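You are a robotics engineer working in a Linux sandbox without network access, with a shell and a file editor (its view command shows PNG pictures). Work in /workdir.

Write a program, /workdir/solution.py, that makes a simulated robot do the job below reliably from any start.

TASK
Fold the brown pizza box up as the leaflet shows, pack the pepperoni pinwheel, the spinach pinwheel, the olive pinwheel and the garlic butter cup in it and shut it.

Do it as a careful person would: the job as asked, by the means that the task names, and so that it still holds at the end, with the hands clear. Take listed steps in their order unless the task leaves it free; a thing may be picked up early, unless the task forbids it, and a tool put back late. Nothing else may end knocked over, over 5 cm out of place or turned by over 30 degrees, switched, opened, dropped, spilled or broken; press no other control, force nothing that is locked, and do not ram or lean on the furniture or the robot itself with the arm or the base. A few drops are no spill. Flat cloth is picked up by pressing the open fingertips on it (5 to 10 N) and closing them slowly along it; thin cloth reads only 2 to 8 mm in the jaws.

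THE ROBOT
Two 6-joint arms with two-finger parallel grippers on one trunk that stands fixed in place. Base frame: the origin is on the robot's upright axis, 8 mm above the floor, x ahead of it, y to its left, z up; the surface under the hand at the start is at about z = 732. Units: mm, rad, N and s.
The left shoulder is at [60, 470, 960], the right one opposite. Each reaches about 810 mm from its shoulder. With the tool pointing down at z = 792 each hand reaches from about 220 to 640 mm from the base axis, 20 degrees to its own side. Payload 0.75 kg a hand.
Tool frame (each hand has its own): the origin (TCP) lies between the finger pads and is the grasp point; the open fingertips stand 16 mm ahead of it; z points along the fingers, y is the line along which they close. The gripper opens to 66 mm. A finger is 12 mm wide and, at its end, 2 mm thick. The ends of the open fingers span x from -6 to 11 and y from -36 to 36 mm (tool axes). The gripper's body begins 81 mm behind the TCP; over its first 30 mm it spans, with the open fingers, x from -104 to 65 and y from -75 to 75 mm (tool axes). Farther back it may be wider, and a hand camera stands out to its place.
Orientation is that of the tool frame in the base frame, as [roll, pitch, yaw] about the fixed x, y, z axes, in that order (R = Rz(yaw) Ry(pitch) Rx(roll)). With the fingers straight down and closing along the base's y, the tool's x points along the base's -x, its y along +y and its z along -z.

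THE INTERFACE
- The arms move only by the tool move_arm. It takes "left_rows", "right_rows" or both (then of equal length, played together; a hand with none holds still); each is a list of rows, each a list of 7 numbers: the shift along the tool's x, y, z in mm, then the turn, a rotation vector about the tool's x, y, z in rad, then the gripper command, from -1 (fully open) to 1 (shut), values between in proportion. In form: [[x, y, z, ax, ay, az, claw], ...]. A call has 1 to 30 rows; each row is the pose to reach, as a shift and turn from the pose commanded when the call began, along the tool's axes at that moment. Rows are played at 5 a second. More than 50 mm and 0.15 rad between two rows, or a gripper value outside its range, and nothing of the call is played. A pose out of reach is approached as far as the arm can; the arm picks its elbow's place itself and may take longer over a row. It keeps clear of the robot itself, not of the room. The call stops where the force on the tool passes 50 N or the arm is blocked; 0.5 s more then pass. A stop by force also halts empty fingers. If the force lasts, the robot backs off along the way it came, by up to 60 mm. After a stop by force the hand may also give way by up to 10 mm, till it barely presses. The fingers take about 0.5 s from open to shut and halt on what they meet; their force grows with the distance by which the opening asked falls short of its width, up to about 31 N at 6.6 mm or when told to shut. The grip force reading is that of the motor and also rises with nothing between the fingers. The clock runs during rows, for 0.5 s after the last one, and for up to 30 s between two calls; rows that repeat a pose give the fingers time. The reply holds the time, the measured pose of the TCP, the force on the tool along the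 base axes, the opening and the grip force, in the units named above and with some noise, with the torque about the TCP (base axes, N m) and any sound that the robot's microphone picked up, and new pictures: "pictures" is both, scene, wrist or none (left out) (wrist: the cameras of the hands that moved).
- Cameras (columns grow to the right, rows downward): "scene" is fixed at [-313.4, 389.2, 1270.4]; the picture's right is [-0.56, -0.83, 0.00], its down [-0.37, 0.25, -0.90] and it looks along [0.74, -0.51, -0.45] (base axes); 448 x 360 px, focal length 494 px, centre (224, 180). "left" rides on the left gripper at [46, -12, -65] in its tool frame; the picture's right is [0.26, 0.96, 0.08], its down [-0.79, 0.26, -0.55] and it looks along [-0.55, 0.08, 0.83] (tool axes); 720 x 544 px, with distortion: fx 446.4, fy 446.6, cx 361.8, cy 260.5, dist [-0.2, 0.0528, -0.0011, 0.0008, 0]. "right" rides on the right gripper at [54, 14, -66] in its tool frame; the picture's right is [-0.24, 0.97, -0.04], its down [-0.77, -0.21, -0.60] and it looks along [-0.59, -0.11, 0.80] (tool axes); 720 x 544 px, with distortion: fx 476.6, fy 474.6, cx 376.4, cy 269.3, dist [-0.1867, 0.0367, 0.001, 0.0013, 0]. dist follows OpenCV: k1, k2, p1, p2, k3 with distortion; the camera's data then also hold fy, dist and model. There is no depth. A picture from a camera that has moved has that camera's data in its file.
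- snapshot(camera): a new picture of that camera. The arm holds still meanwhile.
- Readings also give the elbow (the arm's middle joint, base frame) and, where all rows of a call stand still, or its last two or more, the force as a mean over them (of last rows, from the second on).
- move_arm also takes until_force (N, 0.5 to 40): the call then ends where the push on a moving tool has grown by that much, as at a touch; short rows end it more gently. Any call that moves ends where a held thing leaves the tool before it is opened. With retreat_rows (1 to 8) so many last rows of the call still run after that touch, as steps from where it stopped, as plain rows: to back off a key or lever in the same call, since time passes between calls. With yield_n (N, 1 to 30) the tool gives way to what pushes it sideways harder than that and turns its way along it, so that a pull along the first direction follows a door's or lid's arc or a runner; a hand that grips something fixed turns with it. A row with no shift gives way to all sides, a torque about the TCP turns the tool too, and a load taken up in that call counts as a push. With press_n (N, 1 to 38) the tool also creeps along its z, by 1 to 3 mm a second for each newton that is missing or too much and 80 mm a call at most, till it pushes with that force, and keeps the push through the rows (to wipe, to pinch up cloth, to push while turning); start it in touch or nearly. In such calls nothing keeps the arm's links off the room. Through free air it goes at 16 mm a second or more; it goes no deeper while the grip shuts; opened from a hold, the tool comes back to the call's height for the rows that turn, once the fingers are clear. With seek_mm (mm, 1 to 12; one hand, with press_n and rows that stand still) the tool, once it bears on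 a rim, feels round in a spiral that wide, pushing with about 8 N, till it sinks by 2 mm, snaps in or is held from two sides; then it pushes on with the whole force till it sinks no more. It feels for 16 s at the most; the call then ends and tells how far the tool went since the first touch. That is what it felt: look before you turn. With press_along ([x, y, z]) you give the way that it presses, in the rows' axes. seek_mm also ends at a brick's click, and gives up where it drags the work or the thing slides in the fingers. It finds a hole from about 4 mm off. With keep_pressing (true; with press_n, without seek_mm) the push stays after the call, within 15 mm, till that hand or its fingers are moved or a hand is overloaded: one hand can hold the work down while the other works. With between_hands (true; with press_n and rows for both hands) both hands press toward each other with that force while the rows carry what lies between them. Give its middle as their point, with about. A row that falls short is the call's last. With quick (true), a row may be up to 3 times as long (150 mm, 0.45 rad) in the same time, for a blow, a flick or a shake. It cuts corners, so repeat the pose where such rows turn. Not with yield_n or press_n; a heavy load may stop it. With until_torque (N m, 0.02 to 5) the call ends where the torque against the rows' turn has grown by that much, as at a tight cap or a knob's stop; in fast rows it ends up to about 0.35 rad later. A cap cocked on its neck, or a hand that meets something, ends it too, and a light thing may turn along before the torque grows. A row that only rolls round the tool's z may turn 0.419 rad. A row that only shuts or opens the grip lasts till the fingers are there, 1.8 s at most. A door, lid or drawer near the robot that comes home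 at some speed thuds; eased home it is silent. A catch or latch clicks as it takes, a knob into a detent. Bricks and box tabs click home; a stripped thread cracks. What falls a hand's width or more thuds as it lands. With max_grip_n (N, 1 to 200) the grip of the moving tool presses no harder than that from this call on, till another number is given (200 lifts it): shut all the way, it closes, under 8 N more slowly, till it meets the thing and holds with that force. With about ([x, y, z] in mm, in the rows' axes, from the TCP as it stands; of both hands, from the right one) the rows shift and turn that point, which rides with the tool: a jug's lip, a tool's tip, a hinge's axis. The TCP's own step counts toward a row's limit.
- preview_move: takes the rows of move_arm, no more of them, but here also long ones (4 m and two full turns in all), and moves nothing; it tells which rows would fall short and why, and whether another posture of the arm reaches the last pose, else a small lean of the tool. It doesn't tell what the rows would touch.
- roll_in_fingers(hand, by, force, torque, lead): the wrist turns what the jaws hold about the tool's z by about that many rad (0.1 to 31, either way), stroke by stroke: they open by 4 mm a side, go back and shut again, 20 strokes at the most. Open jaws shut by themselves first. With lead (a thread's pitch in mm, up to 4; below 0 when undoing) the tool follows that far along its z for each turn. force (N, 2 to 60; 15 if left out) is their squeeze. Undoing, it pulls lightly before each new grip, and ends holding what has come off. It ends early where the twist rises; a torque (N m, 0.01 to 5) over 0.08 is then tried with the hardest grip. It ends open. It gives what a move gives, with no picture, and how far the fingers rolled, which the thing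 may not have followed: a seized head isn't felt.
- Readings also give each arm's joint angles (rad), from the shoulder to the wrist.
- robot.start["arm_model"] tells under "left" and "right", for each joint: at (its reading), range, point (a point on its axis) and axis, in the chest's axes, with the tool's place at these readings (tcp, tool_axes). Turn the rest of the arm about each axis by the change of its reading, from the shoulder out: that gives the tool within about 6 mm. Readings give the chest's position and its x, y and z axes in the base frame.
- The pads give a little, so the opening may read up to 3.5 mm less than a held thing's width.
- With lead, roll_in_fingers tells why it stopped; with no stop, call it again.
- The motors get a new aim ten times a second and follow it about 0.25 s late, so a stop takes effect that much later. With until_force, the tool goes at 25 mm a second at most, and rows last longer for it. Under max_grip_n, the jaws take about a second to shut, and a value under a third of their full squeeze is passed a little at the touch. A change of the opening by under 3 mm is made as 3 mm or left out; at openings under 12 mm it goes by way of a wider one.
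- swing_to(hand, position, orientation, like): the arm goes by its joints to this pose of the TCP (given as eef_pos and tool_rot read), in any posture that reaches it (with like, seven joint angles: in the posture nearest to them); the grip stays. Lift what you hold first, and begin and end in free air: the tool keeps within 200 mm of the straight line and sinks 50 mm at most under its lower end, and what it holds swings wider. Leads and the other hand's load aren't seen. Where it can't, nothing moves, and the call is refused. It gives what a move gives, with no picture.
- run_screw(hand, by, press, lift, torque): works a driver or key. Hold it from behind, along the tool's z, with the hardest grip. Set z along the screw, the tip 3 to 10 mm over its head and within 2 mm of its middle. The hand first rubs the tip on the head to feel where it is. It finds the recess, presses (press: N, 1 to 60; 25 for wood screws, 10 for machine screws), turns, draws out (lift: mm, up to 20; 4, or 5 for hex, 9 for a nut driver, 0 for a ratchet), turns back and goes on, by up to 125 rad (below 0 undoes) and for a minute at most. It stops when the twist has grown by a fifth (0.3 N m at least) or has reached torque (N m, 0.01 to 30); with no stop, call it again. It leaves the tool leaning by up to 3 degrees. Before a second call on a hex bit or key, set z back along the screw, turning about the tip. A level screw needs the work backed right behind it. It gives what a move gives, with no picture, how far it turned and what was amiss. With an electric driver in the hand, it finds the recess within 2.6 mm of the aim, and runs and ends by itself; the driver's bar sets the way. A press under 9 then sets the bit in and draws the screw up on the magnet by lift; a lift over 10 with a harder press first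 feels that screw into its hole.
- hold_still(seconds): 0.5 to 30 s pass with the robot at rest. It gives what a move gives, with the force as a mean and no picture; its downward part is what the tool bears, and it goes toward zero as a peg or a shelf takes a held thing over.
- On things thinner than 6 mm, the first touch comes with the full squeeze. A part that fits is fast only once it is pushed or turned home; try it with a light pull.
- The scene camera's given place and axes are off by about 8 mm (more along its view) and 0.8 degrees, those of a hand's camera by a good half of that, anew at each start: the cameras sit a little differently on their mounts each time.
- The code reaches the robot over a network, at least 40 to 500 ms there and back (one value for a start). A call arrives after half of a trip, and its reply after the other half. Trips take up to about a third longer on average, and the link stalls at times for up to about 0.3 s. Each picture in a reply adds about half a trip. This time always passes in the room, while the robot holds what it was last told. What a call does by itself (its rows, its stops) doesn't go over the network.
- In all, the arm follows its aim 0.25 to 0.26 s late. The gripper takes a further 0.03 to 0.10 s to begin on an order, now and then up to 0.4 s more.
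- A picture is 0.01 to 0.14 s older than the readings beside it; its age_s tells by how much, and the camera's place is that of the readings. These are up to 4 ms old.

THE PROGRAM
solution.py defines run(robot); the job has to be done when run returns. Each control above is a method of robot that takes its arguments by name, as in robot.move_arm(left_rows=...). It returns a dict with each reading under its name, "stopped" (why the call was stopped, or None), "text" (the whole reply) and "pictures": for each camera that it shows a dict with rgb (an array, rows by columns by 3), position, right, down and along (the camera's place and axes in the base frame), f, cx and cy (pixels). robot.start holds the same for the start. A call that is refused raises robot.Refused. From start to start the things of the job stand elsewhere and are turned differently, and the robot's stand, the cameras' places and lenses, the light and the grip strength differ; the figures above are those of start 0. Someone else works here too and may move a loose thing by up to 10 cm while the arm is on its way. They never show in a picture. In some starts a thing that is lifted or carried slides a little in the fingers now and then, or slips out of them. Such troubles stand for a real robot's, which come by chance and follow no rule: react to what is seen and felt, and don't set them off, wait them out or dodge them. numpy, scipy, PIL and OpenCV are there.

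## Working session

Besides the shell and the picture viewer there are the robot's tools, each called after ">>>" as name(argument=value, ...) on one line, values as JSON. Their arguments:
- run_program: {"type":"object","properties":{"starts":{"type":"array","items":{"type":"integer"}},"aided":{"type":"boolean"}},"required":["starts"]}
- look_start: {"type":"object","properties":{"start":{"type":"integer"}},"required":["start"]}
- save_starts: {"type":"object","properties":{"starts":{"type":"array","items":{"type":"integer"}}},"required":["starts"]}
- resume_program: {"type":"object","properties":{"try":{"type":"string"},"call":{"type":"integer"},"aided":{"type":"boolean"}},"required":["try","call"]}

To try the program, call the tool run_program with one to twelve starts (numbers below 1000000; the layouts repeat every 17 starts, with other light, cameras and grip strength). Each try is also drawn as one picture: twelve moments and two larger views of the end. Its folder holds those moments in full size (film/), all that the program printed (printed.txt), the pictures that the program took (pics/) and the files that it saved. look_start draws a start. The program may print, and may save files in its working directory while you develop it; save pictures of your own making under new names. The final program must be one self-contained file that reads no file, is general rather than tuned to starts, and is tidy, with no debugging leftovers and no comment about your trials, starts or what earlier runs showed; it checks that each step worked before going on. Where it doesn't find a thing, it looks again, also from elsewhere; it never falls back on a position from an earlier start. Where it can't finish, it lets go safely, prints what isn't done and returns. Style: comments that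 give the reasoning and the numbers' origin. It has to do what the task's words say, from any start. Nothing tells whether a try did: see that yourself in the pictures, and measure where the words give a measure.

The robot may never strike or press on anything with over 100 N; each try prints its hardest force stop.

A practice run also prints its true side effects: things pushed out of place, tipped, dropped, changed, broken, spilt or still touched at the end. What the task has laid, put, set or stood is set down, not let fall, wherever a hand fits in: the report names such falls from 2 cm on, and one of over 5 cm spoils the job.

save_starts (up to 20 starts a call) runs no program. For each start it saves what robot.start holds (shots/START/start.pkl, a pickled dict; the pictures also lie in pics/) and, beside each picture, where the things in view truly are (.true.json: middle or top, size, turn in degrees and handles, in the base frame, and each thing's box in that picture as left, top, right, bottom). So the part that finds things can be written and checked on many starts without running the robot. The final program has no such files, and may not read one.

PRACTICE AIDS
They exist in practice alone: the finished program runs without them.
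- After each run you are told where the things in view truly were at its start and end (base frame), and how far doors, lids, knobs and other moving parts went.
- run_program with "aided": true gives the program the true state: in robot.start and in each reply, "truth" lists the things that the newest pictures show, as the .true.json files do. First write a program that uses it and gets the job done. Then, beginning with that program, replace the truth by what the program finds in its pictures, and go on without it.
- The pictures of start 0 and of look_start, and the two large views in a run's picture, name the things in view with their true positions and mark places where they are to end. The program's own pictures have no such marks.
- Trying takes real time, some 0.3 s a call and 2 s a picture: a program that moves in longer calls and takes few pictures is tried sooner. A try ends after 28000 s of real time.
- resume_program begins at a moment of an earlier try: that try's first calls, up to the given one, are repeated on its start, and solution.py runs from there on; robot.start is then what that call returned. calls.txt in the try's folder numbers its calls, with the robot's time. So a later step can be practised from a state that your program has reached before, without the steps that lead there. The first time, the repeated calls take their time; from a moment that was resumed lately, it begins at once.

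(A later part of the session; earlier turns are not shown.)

```bash
cd /workdir && cat src/30_cam.py src/40_box.py src/50_see.py
```

```text
# --------------------------------------------------------------------------- cameras

BUSY = 0.05


def sample(image, pixels, outside=0):
    if not pixels.size:
        return np.zeros(pixels.shape[:-1] + image.shape[2:])
    return cv2.remap(image, np.asarray(pixels, np.float32).reshape(len(pixels), -1, 2), None, cv2.INTER_LINEAR,
                     borderValue=outside).reshape(pixels.shape[:-1] + image.shape[2:])


def peak(profiles):
    """For each row of odd length: the place of its maximum from the middle, to a fraction, and its height."""
    rows, index = np.arange(len(profiles)), profiles[:, 1:-1].argmax(1) + 1
    before, top, after = (profiles[rows, index + k] for k in (-1, 0, 1))
    fraction = np.clip(0.5 * (before - after) / (before - 2 * top + after - 1e-9), -1, 1)
    return index + fraction - profiles.shape[1] // 2, top


def reported_pose(picture):
    axes = np.column_stack([picture["right"], picture["down"], picture["along"]])
    return frame(rot(rotvec(axes)), picture["position"])


class View:
    """One picture with its lens and the camera's pose."""

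    def __init__(self, picture):
        self.rgb = cv2.GaussianBlur(picture["rgb"].astype(np.float32), (0, 0), 0.8)
        self.focal = vec(picture["f"], picture.get("fy", picture["f"]))
        self.centre = vec(picture["cx"], picture["cy"])
        self.dist = np.array(picture.get("dist", np.zeros(5)), float)
        self.pose = reported_pose(picture)
        logs = np.log(self.rgb + 8)
        self.warmth = logs[..., 0] - logs[..., 2]
        self.redness = logs[..., 0] - 0.75 * logs[..., 1] - 0.25 * logs[..., 2]
        self.light = logs.mean(2)
        self.busy = cv2.GaussianBlur(np.hypot(*np.gradient(self.light)), (0, 0), 2)
        # The robot is dark and grey; what it hides tells nothing. Thin dark lines are shadows.
        dark = (self.rgb.max(2) < np.where(self.warmth < 0.25, 70, 45)).astype(np.float32)
        self.dark = cv2.dilate(cv2.erode(dark, np.ones((9, 9))), np.ones((15, 15)))
        self.blind = self.dark.copy()

    def project(self, points, pose=None):
        local = apply(inverse(self.pose if pose is None else pose), points)
        x, y = (local[..., k] / np.maximum(local[..., 2], 1) for k in (0, 1))
        k1, k2, p1, p2 = self.dist[:4]
        r2 = np.minimum(x * x + y * y, 2.5)  # the lens model holds no farther out
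        gain = 1 + k1 * r2 + k2 * r2 * r2
        bent = np.stack([x * gain + 2 * p1 * x * y + p2 * (r2 + 2 * x * x),
                         y * gain + 2 * p2 * x * y + p1 * (r2 + 2 * y * y)], -1)
        return np.clip(bent * self.focal + self.centre, -5000, 5000)

    def at(self, image, points):
        """A picture's values where points show in it; NaN where they do not."""
        pixels = self.project(points)
        return np.where(sample(self.blind, pixels, 1) > 0, np.nan, sample(image, pixels))

    def across(self, points, tangents, pose=None):
        """The pixels of points on edges, and the unit normals of those edges in the picture."""
        pixels = self.project(points, pose)
        along = unit(self.project(points + 0.2 * tangents, pose) - pixels)
        return pixels, np.column_stack([along[:, 1], -along[:, 0]])


def finger_outline(side, gap):
    """Points and tangents on the three edges that outline a fingertip for its camera (tool frame).

    The corners and slopes were fitted to pictures of the fingers from many camera mounts.
    """
    near, far = vec(8, gap / 2 + 0.15, 16.2), vec(-2, gap / 2 + 0.15, 16.2)
    edges = ((far + 36 * vec(-0.34, 0.09, -1), far, 14), (far, near, 8),
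             (near + 2 * Y, near + 2 * Y + 30 * vec(0.22, 0.41, -1), 14))
    points = np.vstack([a + (b - a) * np.linspace(0.1, 0.9, count)[:, None] for a, b, count in edges])
    tangents = np.vstack([np.tile(unit(b - a), (count, 1)) for a, b, count in edges])
    return points * (1, side, 1), tangents * (1, side, 1) * side


def finger_hull(side, gap, step=10):
    """The four corners of a finger's cross-section, every so many mm from its tip (tool frame)."""
    return np.array([(x, side * (gap / 2 + y), TIP[2] - back) for back in range(0, 61, step)
                     for x in (-2 - 0.34 * back - 0.5 * max(0, back - 40), 8 + 0.22 * back)
                     for y in (0.09 * back, 2 + 0.41 * back)])


class HandCamera:
    """A hand's camera and how it sits on the tool."""

    def __init__(self, rig, arm):
        self.rig, self.arm = rig, arm
        self.reported_mount = inverse(arm.read_pose(arm.q)) @ reported_pose(rig.reply["pictures"][arm.name])
        self.mount = self.reported_mount

    def view(self, picture):
        view = View(picture)
        view.camera, view.gap = self, self.arm.gap
        view.q = self.arm._solve(view.pose @ inverse(self.reported_mount), self.arm.q, limited=False)[0]
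        self.place(view)
        return view

    def place(self, view):
        """Gives a view the true pose of its camera and masks the fingers in it."""
        view.pose = self.arm.pose(view.q) @ self.mount
        view.blind[:] = 0
        for side in (1, -1):
            corners = view.project(finger_hull(side, view.gap), self.mount).astype(np.int32)
            for first in range(0, len(corners) - 4, 4):
                cv2.fillConvexPoly(view.blind, cv2.convexHull(corners[first:first + 8]), 1)
        view.blind = np.maximum(cv2.dilate(view.blind, np.ones((11, 11))), view.dark)

    def look(self):
        return self.view(self.rig.robot.snapshot(camera=self.arm.name)["pictures"][self.arm.name])

    def vantage(self, target, roll=0, short=200, height=480):
        """The tool pose that looks at a point with the wrist so many mm short of it and above it."""
        shoulder = self.arm.points[0] * LEVEL
        out = (target - shoulder) * LEVEL
        wrist = shoulder + unit(out) * np.clip(min(norm(out), 640) - short, 230, 520) + (target[2] + height) * Z
        wrist[0] = min(wrist[0], 470)  # short of the leaflet
        eye = wrist
        for _ in range(6):
            along = unit(target - eye)
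            axes = pointing(along, (shoulder - wrist) * LEVEL - 300 * Z) @ pointing(self.mount[:3, 2], X).T
            axes = turn(along, roll) @ axes
            pose = frame(axes, wrist + WRIST_TO_TOOL * axes[:, 2])
            eye = apply(pose, self.mount[:3, 3])
        return pose

    def finger_edges(self, view):
        """Where the fingertips' outlines are in a picture: points, their pixels and the edges' normals."""
        found = []
        for side in (1, -1):
            points, tangents = finger_outline(side, view.gap)
            pixels, normals = view.across(points, tangents, self.mount)
            # The reported mount is off by up to 10 mm, which is 50 px at the fingertips.
            moved = pixels + np.mgrid[-56:57:2, -56:57:2].reshape(2, -1).T[:, None]
            contrast = sample(view.light, moved + 4 * normals) - sample(view.light, moved - 4 * normals)
            pixels = moved[np.clip(contrast, -0.5, 0.5).sum(1).argmax()]
            profiles = sample(view.rgb.max(2), pixels[:, None] + normals[:, None] * np.arange(-12, 13)[:, None])
            offset, height = peak(profiles[:, 2:] - profiles[:, :-2])
            clear = height > 15
            found.append((points[clear], (pixels + normals * offset[:, None])[clear], normals[clear]))
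        return [np.vstack(part) for part in zip(*found)]


# --------------------------------------------------------------------------- the box

# The box's frame: the origin is the middle of its floor, half way through the card; x points to
# the side that is far from the robot, y to the front wall, z up. All figures are those of the
# flat blank, measured in rectified pictures.
HALF_CARD = 1.5
SIDE, SIDE_EDGE = 91.0, 141.5
EAR = 93.5
FRONT, WALL_TOP, INNER, INNER_EDGE = 97.0, 147.3, 154.4, 202.0
BACK, LID, FLAP, FLAP_EDGE = -97.0, -147.5, -329.0, -371.0
WING, WING_EDGE = 86.3, 128.2


def _panels():
    """Name: (parent, a point on the crease, its axis, the convex outline, the outline's cut edges)."""
    def band(x0, y0, x1, y1):
        return [(-x0, y0), (x0, y0), (x1, y1), (-x1, y1)]

    panels = {
        "floor": (None, (0, 0), X, band(SIDE, BACK, SIDE, FRONT), ()),
        "front": ("floor", (0, FRONT), X, band(92.5, FRONT, 92.5, WALL_TOP), (1, 3)),
        "top": ("front", (0, WALL_TOP), X, band(88, WALL_TOP, 88, INNER), ()),
        "inner": ("top", (0, INNER), X, band(88, INNER, 85.5, INNER_EDGE), (1, 2, 3)),
        "back": ("floor", (0, BACK), -X, band(SIDE, BACK, SIDE, LID), (1, 3)),
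        "lid": ("back", (0, LID), -X, band(WING, LID, WING, FLAP), ()),
        "flap": ("lid", (0, FLAP), -X, band(81, FLAP, 70, FLAP_EDGE), (1, 2, 3)),
    }
    for name, s in (("far", 1), ("near", -1)):
        half = {
            "side": ("floor", (SIDE, 0), -s * Y, [(SIDE, -EAR), (SIDE_EDGE, -EAR), (SIDE_EDGE, EAR), (SIDE, EAR)], (1,)),
            "front ear": (name + " side", (0, EAR), X,
                          [(94, EAR), (139.3, EAR), (139.3, 133), (130, 152), (94, 152)], (1, 2, 3, 4)),
            "back ear": (name + " side", (0, -EAR), -X,
                         [(94, -EAR), (139.3, -EAR), (139.3, -131), (130, -150), (94, -150)], (1, 2, 3, 4)),
            "tab": ("inner", (0, INNER_EDGE), X, [(33, INNER_EDGE), (67, INNER_EDGE), (67, 205), (33, 205)], (2,)),
            "wing": ("lid", (WING, 0), -s * Y, [(WING, -322), (WING, -152.5), (101, -160), (112, -171), (121, -185),
                                                (WING_EDGE, -200), (WING_EDGE, -305.7)], (1, 2, 3, 4, 5, 6)),
        }
        for part, (parent, point, axis, outline, cuts) in half.items():
            panels[f"{name} {part}"] = (parent, (s * point[0], point[1]), axis, [(s * x, y) for x, y in outline], cuts)
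    return panels


class Panel:
    """A flat piece of card, in the frame of the flat blank."""

    def __init__(self, parent, point, axis, outline, cuts):
        self.parent, self.point, self.axis = parent, vec(*point, 0), axis
        self.corners = np.array([(x, y, 0.0) for x, y in outline])
        sides = np.roll(self.corners, -1, 0) - self.corners
        normals = unit(np.cross(sides, Z))
        normals *= np.sign(dot(self.corners - self.corners.mean(0), normals))[:, None]
        # The panel is where normal . point <= bound for all its faces, the two broad ones last.
        self.normals = np.vstack([normals, Z, -Z])
        self.bounds = np.r_[dot(self.corners, normals), HALF_CARD, HALF_CARD]
        counts = (np.linalg.norm(sides, axis=1) / RIM_STEP).astype(int)
        side = np.repeat(np.arange(len(sides)), counts)
        part = np.concatenate([(np.arange(count) + 0.5) / max(count, 1) for count in counts])
        self.rim = self.corners[side] + sides[side] * part[:, None]
        self.rim_normals, self.rim_is_cut = normals[side], np.isin(side, cuts)

    def outside_by(self, points):
        """How far points in the panel's plane lie outside its outline; below 0 inside."""
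        return (points @ self.normals[:-2].T - self.bounds[:-2]).max(-1)

    def depth(self, eye, rays):
        """How far along each ray the panel is met; infinite where it is missed."""
        slopes = rays @ self.normals.T + 1e-12
        crossings = (self.bounds - self.normals @ eye) / slopes
        enter, leave = np.where(slopes < 0, crossings, 0).max(-1), np.where(slopes > 0, crossings, np.inf).min(-1)
        return np.where(enter < leave, enter, np.inf)


RIM_STEP = 5  # mm between the points of an outline
PANELS = {name: Panel(*data) for name, data in _panels().items()}


def hanging_on(creases):
    """The panels that these creases move."""
    names = list(creases)
    for name, panel in PANELS.items():
        if panel.parent in names and name not in names:
            names.append(name)
    return names


class Box:
    """Where the box stands, and how far each crease is folded, in degrees."""

    def __init__(self, pose, angles=None):
        self.pose = pose
        self.angles = dict(angles or dict.fromkeys(PANELS, 0.0))

    def folded(self, angles):
        return Box(self.pose, {**self.angles, **angles})

    def slid(self, x, y, yaw):
        return Box(self.pose @ frame(turn(Z, yaw), (x, y, 0)), self.angles)

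    def panel(self, name):
        """The pose that takes a panel from the flat blank to where it is."""
        panel = PANELS[name]
        if panel.parent is None:
            return self.pose
        return self.panel(panel.parent) @ hinge(panel.point, panel.axis, self.angles[name])

    def depth(self, eye, points):
        """How far from the eye the nearest card is, looking toward each point."""
        rays, poses = unit(points - eye), {name: self.panel(name) for name in PANELS}
        return np.min([PANELS[name].depth(apply(inverse(pose), eye), rays @ pose[:3, :3])
                       for name, pose in poses.items()], 0)


# --------------------------------------------------------------------------- seeing the box

CLEAR_STEP = 0.125  # card is about 0.19 redder than the table; this much counts as a clear edge


class Outline:
    """The edges that a view should show of some panels, if the box were as given.

    Most are seen against the table. Others are cut edges that stand before more card; these
    have no step in colour, but their corrugation shows as a dashed line.
    """

    def __init__(self, view, box, names=PANELS):
        eye, parts = view.pose[:3, 3], []
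        for name in names:
            panel, pose = PANELS[name], box.panel(name)
            out = unit(np.cross(np.cross(Z, panel.rim_normals), panel.rim - apply(inverse(pose), eye)))
            out *= np.where(dot(out, panel.rim_normals) < 0, -1, 1)[:, None]
            local = panel.rim + HALF_CARD * np.sign(out[:, 2:]) * Z  # the face whose edge shows farther out
            parts.append(([name] * len(local), local, apply(pose, local), apply(pose, panel.rim),
                          out @ pose[:3, :3].T, panel.rim_is_cut))
        name, local, points, middles, out, cut = (np.concatenate(part) for part in zip(*parts))
        own, beside, beyond = box.depth(eye, np.stack([middles, points + 0.1 * out, points + 5 * out])) - norm(middles - eye)
        free = np.isinf(beside) & np.isinf(beyond)
        self.view, self.names, self.local, self.points, self.out = view, name[free], local[free], points[free], out[free]
        self.dashed = middles[cut & ~free & (own > -5) & (beside > 8) & (middles[:, 2] > box.pose[2, 3] + 8)]

    def steps(self, width, moves=np.eye(4), every=1):
        """For each point, from -1 to 1, how clearly card ends within so many mm; NaN where it is not in sight."""
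        inside, outside = (apply_all(moves, (self.points + side * width * self.out)[::every]) for side in (-1, 1))
        step = self.view.at(self.view.redness, inside) - self.view.at(self.view.redness, outside)
        return np.clip(step / CLEAR_STEP, -1, 1)

    def support(self):
        """For each point in sight, from 0 to 1, how well the picture bears it out."""
        steps = np.mean([self.steps(width) for width in (1.5, 3, 5)], 0)
        values = np.r_[steps, self.view.at(self.view.busy, self.dashed) / BUSY]
        return np.clip(values[np.isfinite(values)], 0, 1)

    def measure(self, reach):
        """Which points have an edge within so many pixels, where that is, and its normal."""
        pixels = self.view.project(self.points)
        normals = unit(self.view.project(self.points + 0.2 * self.out) - pixels)
        tangents = np.cross(self.out, unit(self.points - self.view.pose[:3, 3]))
        across = self.view.across(self.points, tangents)[1]
        normals = across * np.sign(dot(across, normals))[:, None]
        line = pixels[:, None] + normals[:, None] * np.arange(-reach - 1.0, reach + 2)[:, None]
        redness, blind = sample(self.view.redness, line), sample(self.view.blind, line, 1) > 0
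        offset, height = peak((redness[:, :-2] - redness[:, 2:]) * ~(blind[:, :-2] | blind[:, 2:]))
        found = (height > CLEAR_STEP / 5) & ~blind[:, reach - 2:reach + 5].any(1)
        return found, (pixels + normals * offset[:, None])[found], normals[found]


def apply_all(poses, points):
    return points @ np.swapaxes(poses[..., :3, :3], -1, -2) + poses[..., None, :3, 3]


def search(views, box, reach, spin, names=PANELS):
    """Slides the box by up to (x, y) mm and turns it by up to so many degrees, to where its outline fits best."""
    span = vec(*np.broadcast_to(reach, 2), spin)
    for step in (16, 6, 2):
        if span[0] < step:
            continue
        outlines = [Outline(view, box, names) for view in views]
        steps = vec(step, step, step / 4)  # a degree moves the blank's ends by about 4 mm
        counts = np.ceil(span / steps)
        grid = np.stack(np.meshgrid(*(np.arange(-n, n + 1) for n in counts)), -1).reshape(-1, 3)
        scores = -0.6 * norm(grid / counts)  # what no edge tells stays as it was
        for first in range(0, len(grid), 2000):
            moves = np.array([box.slid(*by).pose for by in grid[first:first + 2000] * steps]) @ inverse(box.pose)
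            for outline in outlines:
                scores[first:first + 2000] += np.nansum(outline.steps(0.8 * step, moves, 1 + step // 6) - 0.3, 1)
        box, span = box.slid(*grid[scores.argmax()] * steps), 1.2 * steps
    return box


def scan(views, box, choices):
    """The box with some creases at those of the given angles that the views bear out best."""
    names = set(hanging_on(choices)) | {PANELS[name].parent for name in choices}
    trials = (box.folded(dict(zip(choices, angles))) for angles in itertools.product(*choices.values()))
    return max(trials, key=lambda trial: sum((Outline(view, trial, names).support() - 0.35).sum() for view in views))


def refine(views, box, doubt):
    """Fits the box's place, which is in doubt by so many mm, and its folded creases to the edges."""
    creases = [name for name, angle in box.angles.items() if abs(angle) > 1]
    spread = np.r_[doubt, doubt, doubt / 3, [4] * len(creases)]

    def changed(x):
        return box.slid(*x[:3]).folded({name: box.angles[name] + by for name, by in zip(creases, x[3:])})

    def misses(x):
        trial, parts = changed(x), [3 * x / spread]
        poses = {name: trial.panel(name) for name in PANELS}
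        for outline, (found, pixels, normals) in edges:
            points = apply_all(np.array([poses[name] for name in outline.names[found]]), outline.local[found, None])
            parts.append(dot(outline.view.project(points[:, 0]) - pixels, normals))
        return np.concatenate(parts)

    x = np.zeros(len(spread))
    for reach in (14, 6):
        outlines = [Outline(view, changed(x)) for view in views]
        edges = [(outline, outline.measure(reach)) for outline in outlines if len(outline.points)]
        edges = [edge for edge in edges if edge[1][0].any()]
        x = least_squares(misses, x, loss="soft_l1", f_scale=reach / 6, max_nfev=10).x
    return changed(x)


def borne_out(views, box, names=PANELS, points=30):
    """Whether enough of these panels' edges are in sight, and most of them where they should be."""
    support = np.concatenate([Outline(view, box, names).support() for view in views])
    return len(support) >= points and support.mean() > 0.6


def fit_box(views, box, creases, reach):
    """The box as the views show it, or None. It may be off by `reach` mm, and these creases anywhere in their ranges."""
    box = search(views, box, reach, reach / 5, [name for name in PANELS if name not in hanging_on(creases)])
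    parents = {name: np.arange(*creases[name], 9.0) for name in creases if set(hanging_on([name])[1:]) & set(creases)}
    for name in creases.keys() - parents.keys():
        box = scan(views, box, {**parents, name: np.arange(*creases[name], 3.0)})
        if parents:
            box = scan(views, box, {each: box.angles[each] + np.arange(-6, 7, 2) for each in [*parents, name]})
    box = refine(views, box, min(reach, 10))
    if borne_out(views, box) and all(borne_out(views, box, hanging_on([name]), 10) for name in creases):
        return box
    return None


def calibrate(cameras, surveys):
    """Fits the joints' offsets, the cameras' mounts and the table's height to views of the flat blank.

    Each survey is a box and the views of it while it lay there; the boxes are put right too.
    The fingertips in the pictures tie each camera to its hand.
    """
    # How far off these are as a rule: six joints in mrad, the mount in mm and mrad, then the height and places.
    spread = np.r_[np.tile([8, 6, 6, 25, 25, 25, 3.5, 3.5, 3.5, 6, 6, 6], 2), [50] * (1 + 3 * len(surveys))]
    guesses = [box.pose for box, _ in surveys]
    sightings = [(box, view, view.camera.finger_edges(view)) for box, views in surveys for view in views]

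    def adopt(x):
        for camera, own in zip(cameras, x[:24].reshape(2, 12)):
            camera.arm.offsets, camera.mount = own[:6] / 1000, camera.reported_mount @ nudge(own[6:])
        for (box, _), guess, by in zip(surveys, guesses, x[25:].reshape(-1, 3)):
            box.pose = Box(shift(x[24] * Z) @ guess).slid(*by).pose
        for _, view, _ in sightings:
            view.pose = view.camera.arm.pose(view.q) @ view.camera.mount

    def misses(x):
        adopt(x)
        parts = [2 * scale * x / spread]
        for (box, view, fingers), (outline, (found, pixels, normals)) in zip(sightings, edges):
            parts.append(dot(view.project(apply(box.pose, outline.local[found])) - pixels, normals))
            parts.append(0.3 * dot(view.project(fingers[0], view.camera.mount) - fingers[1], fingers[2]))
        return np.concatenate(parts)

    # At first the views disagree by some centimetres, so each finds the blank by itself.
    outlines = [Outline(view, search([view], box, 64, 8)) for box, view, _ in sightings]
    x = np.zeros(len(spread))
    for reach, scale in ((24, 8), (16, 3), (8, 1.5), (5, 0.7)):
        edges = [(outline, outline.measure(reach)) for outline in outlines]
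        x = least_squares(misses, x, loss="soft_l1", f_scale=scale, max_nfev=12).x
        adopt(x)
        for _, view, _ in sightings:
            view.camera.place(view)
        outlines = [Outline(view, box) for box, view, _ in sightings]
```

```bash
cd /workdir && cat src/60_food.py src/70_job.py src/80_pack.py src/90_run.py
```

```text
# --------------------------------------------------------------------------- seeing the food

# The pinwheels and the cup are 47 to 56 mm across and 19 to 23 mm high, with a rounded edge.
FOOD_RADIUS, FOOD_TOP = 28, 18


def compass(count):
    angles = np.arange(count) * 360 / count
    return np.column_stack([cos(angles), sin(angles), 0 * angles])


def roundness(view, feet):
    """How much like a warm, patterned, round thing each place on the table looks; NaN where out of sight."""
    outward, tops = compass(12), feet[:, None] + FOOD_TOP * Z
    # On the side toward the camera the outline is the thing's foot, elsewhere its top.
    beyond = tops + 33 * outward
    beyond[..., 2] -= FOOD_TOP * (dot(outward, beyond - view.pose[:3, 3]) < 0)
    crust = np.max([view.at(view.warmth, tops + radius * outward) for radius in (15, 18.5, 22)], 0)
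    steps = np.clip((crust - view.at(view.warmth, beyond)) / 0.4, -1, 1)
    pattern = np.clip(view.at(view.busy, tops + 8 * outward) / BUSY, 0, 1)
    seen = np.isfinite(steps + pattern)
    step, pattern = (np.where(seen, values, 0).sum(1) / np.maximum(seen.sum(1), 1) for values in (steps, pattern))
    return np.where(seen.sum(1) >= 9, step * (0.5 + 0.5 * pattern), np.nan)


def fit_round(view, foot):
    """Fits a circle to the far edge of a piece's top: its foot, its radius, and the share of the edge on it."""
    outward, radii = compass(48), np.arange(11, 39, 0.5)
    radius, share = 0, 0
    for _ in range(2):
        top = foot + FOOD_TOP * Z
        warmth = view.at(view.warmth, top + outward[:, None] * radii[:, None])
        # The spiral has edges too, but beyond the true edge nothing is warm again.
        beyond = np.fmax.accumulate(warmth[:, :4:-1], 1)[:, ::-1]
        offset, height = peak(np.nan_to_num(warmth[:, :-5] - beyond))
        usable = (dot(outward, top + 30 * outward - view.pose[:3, 3]) > -0.3 * norm((top - view.pose[:3, 3])[:2])) & np.isfinite(warmth[:, 20:42]).all(1)
        if usable.sum() < 14:
            return foot, 0, 0
        reach, rays = (radii.mean() + offset / 2)[usable], outward[usable, :2]
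        fit = least_squares(lambda x: np.r_[norm(rays * reach[:, None] - x[:2]) - x[2], 0.2 * (x[2] - 24)], [0, 0, 24],
                            loss="cauchy", f_scale=0.8)
        foot, radius = foot + (*fit.x[:2], 0), fit.x[2]
        share = np.mean((np.abs(fit.fun[:-1]) < 1) & (height[usable] > 0.15))
    return foot, radius, share


def find_food(views, box):
    """The feet of the pieces that the views show, on the table or on the box."""
    feet = np.mgrid[190:720:5, -330:560:5].reshape(2, -1).T
    feet = np.column_stack([feet, np.full(len(feet), box.pose[2, 3] - HALF_CARD)])
    feet[PANELS["floor"].outside_by(apply(inverse(box.pose), feet)) < 0, 2] += 2 * HALF_CARD
    looks = np.array([roundness(view, feet) for view in views])
    scores, found = np.nansum(looks, 0) / np.maximum(np.isfinite(looks).sum(0), 1), []
    for _ in range(16):
        best = scores.argmax()
        if scores[best] < 0.35:
            break
        # The drawings on the leaflet are brown too, but not round.
        fits = [(*fit_round(view, feet[best]), view) for view, look in zip(views, looks[:, best]) if look > 0.3]
        fits = [(foot, view) for foot, radius, share, view in fits if share > 0.65 and 18 < radius < 31]
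        if fits:
            # From most nearly above, the piece's height matters least.
            foot = max(fits, key=lambda fit: unit(fit[1].pose[:3, 3] - fit[0])[2])[0]
            if all(norm(foot - other) > 35 for other in found):
                found.append(foot)
        scores[norm(feet - feet[best]) < (40 if fits else 15)] = 0
    return found


# --------------------------------------------------------------------------- looking and moving about

BENCH_X, BENCH_Z = 186, 858  # the robot keeps its hands out of x < 175, z < 850; the rest is for joint offsets
FULL_GRIP = 200


def clear_of_bench(pose):
    """Whether the hand's rail, its camera and the housing opposite stay off the robot's stand."""
    blocks = (((-33, 33), (-75, 75), (-110, -81)), ((40, 65), (-26, 26), (-85, -58)),
              ((-104, -55), (-24, 24), (-135, -93)))
    corners = apply(pose, [(x, y, z) for xs, ys, zs in blocks for x in xs for y in ys for z in zs])
    return not np.any((corners[:, 0] < BENCH_X) & (corners[:, 2] < BENCH_Z))


def leaning(toward, degrees, camera_side):
    """Tool axes with the fingers down and the hand's body leaning toward a level direction."""
    return pointing(-sin(degrees) * unit(toward) - cos(degrees) * Z, camera_side)


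class Station:
    """The robot at the table: it knows where the box is, and how to get the hands there."""

    def __init__(self, robot):
        self.rig = Rig(robot)
        self.left, self.right = self.arms = [self.rig.arms[name] for name in HANDS]
        self.cameras = {arm: HandCamera(self.rig, arm) for arm in self.arms}
        self.play = self.rig.play
        self.box = Box(shift((380, -150, 742)))  # the middle of where it is searched for
        self.surveys = []

    @property
    def table(self):
        return self.box.pose[2, 3] - HALF_CARD

    def other(self, arm):
        return self.left if arm is self.right else self.right

    def lifted(self, pose, height):
        """The pose, raised if need be till the fingertips are so high over the table."""
        return shift(max(0, self.table + height - apply(pose, TIP)[2]) * Z) @ pose

    def away(self, arm, pose=None):
        """A way up from the work and to a pose in free air; without one, to the arm's own side."""
        way = Way(arm).stay(2 if arm.push.any() else 1, push=0 * Z)
        corners = np.vstack([apply(self.box.panel(name), panel.corners) for name, panel in PANELS.items()])
        near = corners[norm((corners - way.end[:3, 3]) * LEVEL) < 180, 2]
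        raised = self.lifted(way.end, max(110, near.max(initial=0) + 40 - self.table))
        way.line(shift(10 * unit((arm.points[0] - raised[:3, 3]) * LEVEL)) @ raised, 150)
        return way.swing(frame(pointing(-Z, -Y), (350, arm.side * 330, 930)) if pose is None else pose, OPEN)

    def over(self, arm, pose, opening=OPEN, height=75):
        """A way that lifts the hand over the walls and brings it above a pose.

        The arm follows a quarter of a second late, so it pauses at each corner.
        """
        way = Way(arm).stay(2 if arm.push.any() else 1, push=0 * Z)
        if norm(way.end[:3, 3] - pose[:3, 3]) < 20:
            height = 15
        above = self.lifted(pose, height)
        way.line(self.lifted(way.end, height)).stay(1)
        if np.abs(arm.solve(above)[0] - arm.aim).max() < 1:
            return way.line(above, 150, opening).stay(1)
        return way.line(self.lifted(way.end, height + 30)).swing(shift(30 * Z) @ above, opening).stay(1).line(above)

    def let_go(self):
        """After trouble: opens both hands, draws them back along their fingers and takes them away."""
        for _ in range(3):
            with suppress(Failed):
                self.rig.anchor()
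                self.play(*(Way(arm).stay(3, max(arm.opening, min(arm.gap + 20, OPEN))) for arm in self.arms),
                          max_grip_n=FULL_GRIP)
                for arm in self.arms:
                    back = arm.pose() @ shift(-60 * Z)
                    if arm.reaches(back) and clear_of_bench(back):
                        self.play(Way(arm).line(back, 50))
                self.play(*(self.away(arm) for arm in self.arms))
                return

    def view_from(self, arm, *vantage):
        """A list of one view from a vantage, or of none if the arm cannot get there."""
        pose = self.cameras[arm].vantage(*vantage)
        if not arm.reaches(pose):
            return []
        self.play(self.away(arm, pose).stay(1))
        return [self.cameras[arm].look()]

    def survey_blank(self, height):
        """Looks at the flat blank with the wrists turned every way, and calibrates on all such views so far."""
        views = []
        for arm in (self.right, self.left):
            self.play(self.away(self.other(arm), frame(pointing(-Z, -X), (330, -arm.side * 450, 960))))
            along = np.clip(apply(inverse(self.box.pose), arm.points[0])[1] / 5, -20, 100)
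            for roll, short, higher in ((-145, 120, 90), (-75, 40, 0), (0, -60, 60), (0, 200, 0), (75, 40, 0), (145, 200, 0)):
                views += self.view_from(arm, apply(self.box.pose, (0, along, 0)), roll, short, height + higher)
        self.surveys.append((Box(self.box.pose), views))
        calibrate(list(self.cameras.values()), self.surveys)
        self.box = Box(self.surveys[-1][0].pose)
        return all(borne_out([view for view in views if view.camera.arm is arm], self.box, points=300)
                   for arm in self.arms)

    def find_blank(self):
        pictures = self.rig.robot.start["pictures"]
        views = [View(pictures["scene"])] + [self.cameras[arm].view(pictures[arm.name]) for arm in self.arms]
        self.rig.anchor()
        for _ in range(3):
            self.box = search(views, self.box, (160, 300), 32)
            if self.survey_blank(350):
                return
            views = self.surveys.pop()[1]
        raise Failed("no flat box is seen with its lid toward the right hand")

    def look(self, arms, creases=None, reach=14, views=()):
        """Brings the box up to date from where these hands are or, if that is not conclusive, from above.

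        `creases` gives the range of each crease whose angle is not known.
        """
        held = any(arm.push.any() for arm in self.arms)
        views = [*views, *(self.cameras[arm].look() for arm in arms)]
        box = fit_box(views, self.box, creases or {}, 3 if held else reach)
        if box is None:
            self.look_from_above(creases)
        else:
            self.box = box

    def look_from_above(self, creases=None):
        free = [arm for arm in self.arms if not arm.push.any()]
        views, box = [], None
        for roll in (0, 70, -70):
            for arm in free:
                views += self.view_from(arm, apply(self.box.pose, (0, 90 * arm.side - 60, 0)), roll)
            box = fit_box(views, self.box, creases or {}, 130 if len(free) == 2 else 14)
            if box is not None:
                break
        self.play(*(self.away(arm) for arm in free))
        if box is None:
            raise Failed("the box cannot be made out")
        self.box = box


# --------------------------------------------------------------------------- carrying the food

PIECES = 4
GENTLE_GRIP = 2
GRIP_HEIGHT = 14


class Packer(Folder):
    """Finds the food, takes it out of the way and packs it."""

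    food = ()

    def search_food(self, enough, views=()):
        """Looks over the table from one place after another till what is found is enough."""
        views = list(views)
        for arm, x, y, roll in [(self.left, x, y, roll) for roll in (0, 70) for y in (120, 330) for x in (320, 540)] \
                + [(self.right, x, -120, 0) for x in (320, 540)]:
            found = find_food(views, self.box) if views else []
            if enough(found):
                return found
            self.play(self.away(self.other(arm)))
            views += self.view_from(arm, vec(x, y, self.table), roll)
        found = find_food(views, self.box)
        if not enough(found):
            raise Failed("not all the food is to be seen")
        return found

    def find_piece(self, arm, index):
        """Brings one piece's place up to date: from where the hand is, else from higher up, else from all round."""
        foot, others = self.food[index], self.others(index)

        def unclaimed(found):
            return [seen for seen in found if all(norm(seen - other) > 30 for other in others)]

        views = [self.cameras[arm].look()]
        found = find_food(views, self.box)
        if not any(norm(seen - foot) < 25 for seen in found):
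            found = self.search_food(unclaimed, views + self.view_from(arm, foot, 0, 120, 400))
        self.food[index] = min(unclaimed(found), key=lambda seen: norm(seen - foot))

    def others(self, index):
        return self.food[:index] + self.food[index + 1:]

    def room(self, pose, index):
        """How far the open fingers keep from the other pieces and from the walls, up to what is ample."""
        points = apply(pose, np.vstack([finger_hull(side, OPEN) for side in (1, -1)]))
        low = points[points[:, 2] < self.table + 30]
        gaps = [norm((low - other) * LEVEL).min() - FOOD_RADIUS for other in self.others(index)]
        for name in ("far side", "near side", "front", "inner", "far back ear", "near back ear"):
            if self.box.angles[name] > 45:
                local = apply(inverse(self.box.panel(name)), points)
                heights = local[PANELS[name].outside_by(local) < 3, 2]
                if len(heights):
                    gaps.append(max(heights.min(), -heights.max()) - HALF_CARD)
        return min(gaps + [5])

    def grasps(self, arm, index):
        """Tool poses that take a piece by its sides: those with room first, and of these the most upright."""
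        point, found = self.food[index] + GRIP_HEIGHT * Z, []
        inward = unit((arm.points[0] - point) * LEVEL)
        for lean in (0, 8, -8, 16, -16, 24, 30):
            for yaw in (0, 25, -25, 50, -50, 75, -75):
                back = turn(Z, yaw) @ inward
                axes = leaning(back, lean, back)
                pose = frame(axes, point - axes @ vec(3, 0, 6))
                if clear_of_bench(pose) and all(arm.reaches(shift(up * Z - 12 * inward) @ pose) for up in (0, 60)):
                    found.append(pose)
        return sorted(found, key=lambda pose: -self.room(pose, index))

    def route(self, grasp, place):
        """The poses from a grasp to its place: just over the other food, and higher only at the walls."""
        low, high = 32 * Z, 64 * Z
        move, spin = place[:3, 3] - grasp[:3, 3], rotvec(place[:3, :3] @ grasp[:3, :3].T)
        if self.box.angles["front"] > 45:
            for part in np.linspace(0, 1, 50):
                pose = frame(rot(spin * part) @ grasp[:3, :3], grasp[:3, 3] + move * part)
                if PANELS["floor"].outside_by(apply(inverse(self.box.pose), pose[:3, 3])) < 65:
                    return [shift(low) @ grasp, shift(low) @ pose, shift(high) @ pose, shift(high) @ place, place]
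        return [shift(low) @ grasp, shift(low) @ place, place]

    def plan_carry(self, arm, index, targets):
        """A grasp, the route from it and the first free target that it can be taken to; or None."""
        source, grasps = self.food[index], self.grasps(arm, index)
        for target in targets:
            if any(norm(target - other) < 2 * FOOD_RADIUS for other in self.others(index)):
                continue
            before, after = (np.degrees(np.arctan2(*(p - arm.points[0])[1::-1])) for p in (source, target))
            for grasp in grasps:
                places = [shift(target - source - Z) @ hinge(source, Z, after - before + extra) @ grasp
                          for extra in (0, 15, -15, 30, -30, 45, -45, 60, -60)]
                for place in sorted(filter(clear_of_bench, places), key=lambda pose: -self.room(pose, index)):
                    with suppress(Failed):
                        route, way = self.route(grasp, place), Way(arm).swing(grasp)
                        first = len(way.steps)
                        for pose in route:
                            way.line(pose, 300)
                        if min(step[4] for step in way.steps[first:]) > 0.2:  # a straight wrist would spin round
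                            return grasp, route, target
        return None

    def carry(self, arm, grasp, route):
        """Takes a piece along a route and sets it down. If it slips out, the hand ends above that spot."""
        self.play(Way(arm).line(shift(60 * Z) @ grasp, 30).line(shift(25 * Z) @ grasp, 60).line(grasp, 40))
        self.play(Way(arm).stay(1, opening=0).stay(4), max_grip_n=GENTLE_GRIP)
        width = arm.gap

        def is_lost():
            return arm.gap < max(35, width - 6)

        for pose in route:
            if not is_lost():
                level = abs(pose[2, 3] - Way(arm).end[2, 3]) < 15
                self.play(Way(arm).line(pose, 150 if level else 45), is_lost=is_lost)
        way = Way(arm).stay(1, opening=OPEN).stay(2)
        self.play(way.line(self.lifted(way.end, 70)))

    def bring(self, index, targets):
        """Takes a piece to one of these places; what only the right hand reaches is first put between the hands."""
        between = [vec(x, y, self.table) for y in (20, 70, 120, 250) for x in (370, 450)]
        between = [p for p in between if apply(inverse(self.box.pose), p)[1] > FRONT + 70
                   and all(norm(p - other) > 76 for other in self.others(index))]
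        for _ in range(10):
            source = self.food[index]
            if any(norm((source - target) * LEVEL) < 10 for target in targets):
                return
            arm, plan = self.left, self.plan_carry(self.left, index, targets)
            if plan is None:
                arm, plan = self.right, self.plan_carry(self.right, index, between)
            if plan is None:
                raise Failed("a piece lies where neither hand can take it")
            grasp, route, target = plan
            self.play(self.away(self.other(arm)))
            lookout = grasp @ shift(20 * X)
            self.play(self.over(arm, lookout, height=65))
            self.find_piece(arm, index)
            moved = self.food[index] - source
            if norm(moved) < 8 and norm((Way(arm).end - lookout)[:2, 3]) < 5:
                self.carry(arm, shift(moved) @ grasp, [shift(moved) @ route[0]] + route[1:])
                self.food[index] = apply(Way(arm).end, TIP) * LEVEL + target[2] * Z
                self.find_piece(arm, index)
        raise Failed("a piece does not stay in the hand")

    def clear_table(self):
        self.food = self.search_food(lambda found: len(found) >= PIECES, () if self.food else self.surveys[0][1])[:PIECES]
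        self.food.sort(key=lambda foot: -foot[1])
        for index in range(PIECES):
            self.bring(index, [vec(x, y, self.table) for y in (395, 478) for x in (570, 490, 410)])
        self.play(*(self.away(arm) for arm in self.arms), max_grip_n=FULL_GRIP)

    def pack(self):
        self.food.sort(key=lambda foot: foot[1])
        for index in range(PIECES):
            self.bring(index, apply(self.box.pose, [(x, y, HALF_CARD) for y in (-41, 29) for x in (35, -35)]))
        self.look_from_above()


# --------------------------------------------------------------------------- the job

class Job(Packer):
    def begin(self):
        self.find_blank()
        self.outward = max(0, self.box.pose[0, 3] - 412)

    def centre_blank(self):
        self.move_box(*FIRST_PLACE)
        if not self.survey_blank(310):
            self.surveys.pop()
            raise Failed("the views of the blank do not agree")
        self.play(*(self.away(arm) for arm in self.arms))

    def steps(self):
        """What is to be done, in the leaflet's order: its name, how, and the creases that it moves."""
        def ears(end):
            return [f"far {end} ear", f"near {end} ear"]

        return [
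            ("finding the box", self.begin, []),
            ("putting the food aside", self.clear_table, []),
            ("bringing the blank between the hands", self.centre_blank, []),
            ("raising the far side", lambda: self.raise_side("far side"), ["far side"]),
            ("raising the near side", lambda: self.raise_side("near side"), ["near side"]),
            ("folding in the front ears", lambda: self.fold_ears("front"), ears("front")),
            ("folding in the back ears", lambda: self.fold_ears("back"), ears("back")),
            ("raising the front wall", self.raise_front, ["front"]),
            ("rolling the inner wall over", self.roll_over, ["front", "inner"]),
            ("folding up the back wall", self.crease_back, ["back"]),
            ("folding in the far wing", lambda: self.fold_wing("far wing"), ["far wing"]),
            ("folding in the near wing", lambda: self.fold_wing("near wing"), ["near wing"]),
            ("folding in the flap", self.fold_flap, ["flap"]),
            ("raising the lid", self.open_lid, ["back"]),
            ("packing the food", self.pack, []),
            ("shutting the lid", self.shut, ["back", "lid"]),
        ]

    def attempt(self, action, creases):
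        for _ in range(2):
            try:
                return action()
            except Failed:
                self.let_go()
                self.look_from_above({name: (0, 120) for name in creases})
        return action()


def run(robot):
    job = Job(robot)
    steps = job.steps()
    for index, (_, action, creases) in enumerate(steps):
        try:
            job.attempt(action, creases)
        except Failed as trouble:
            job.let_go()
            print(f"Stopped: {trouble}. Not done: {', '.join(name for name, _, _ in steps[index:])}.")
            return
    print("The box is folded, packed and shut.")
```

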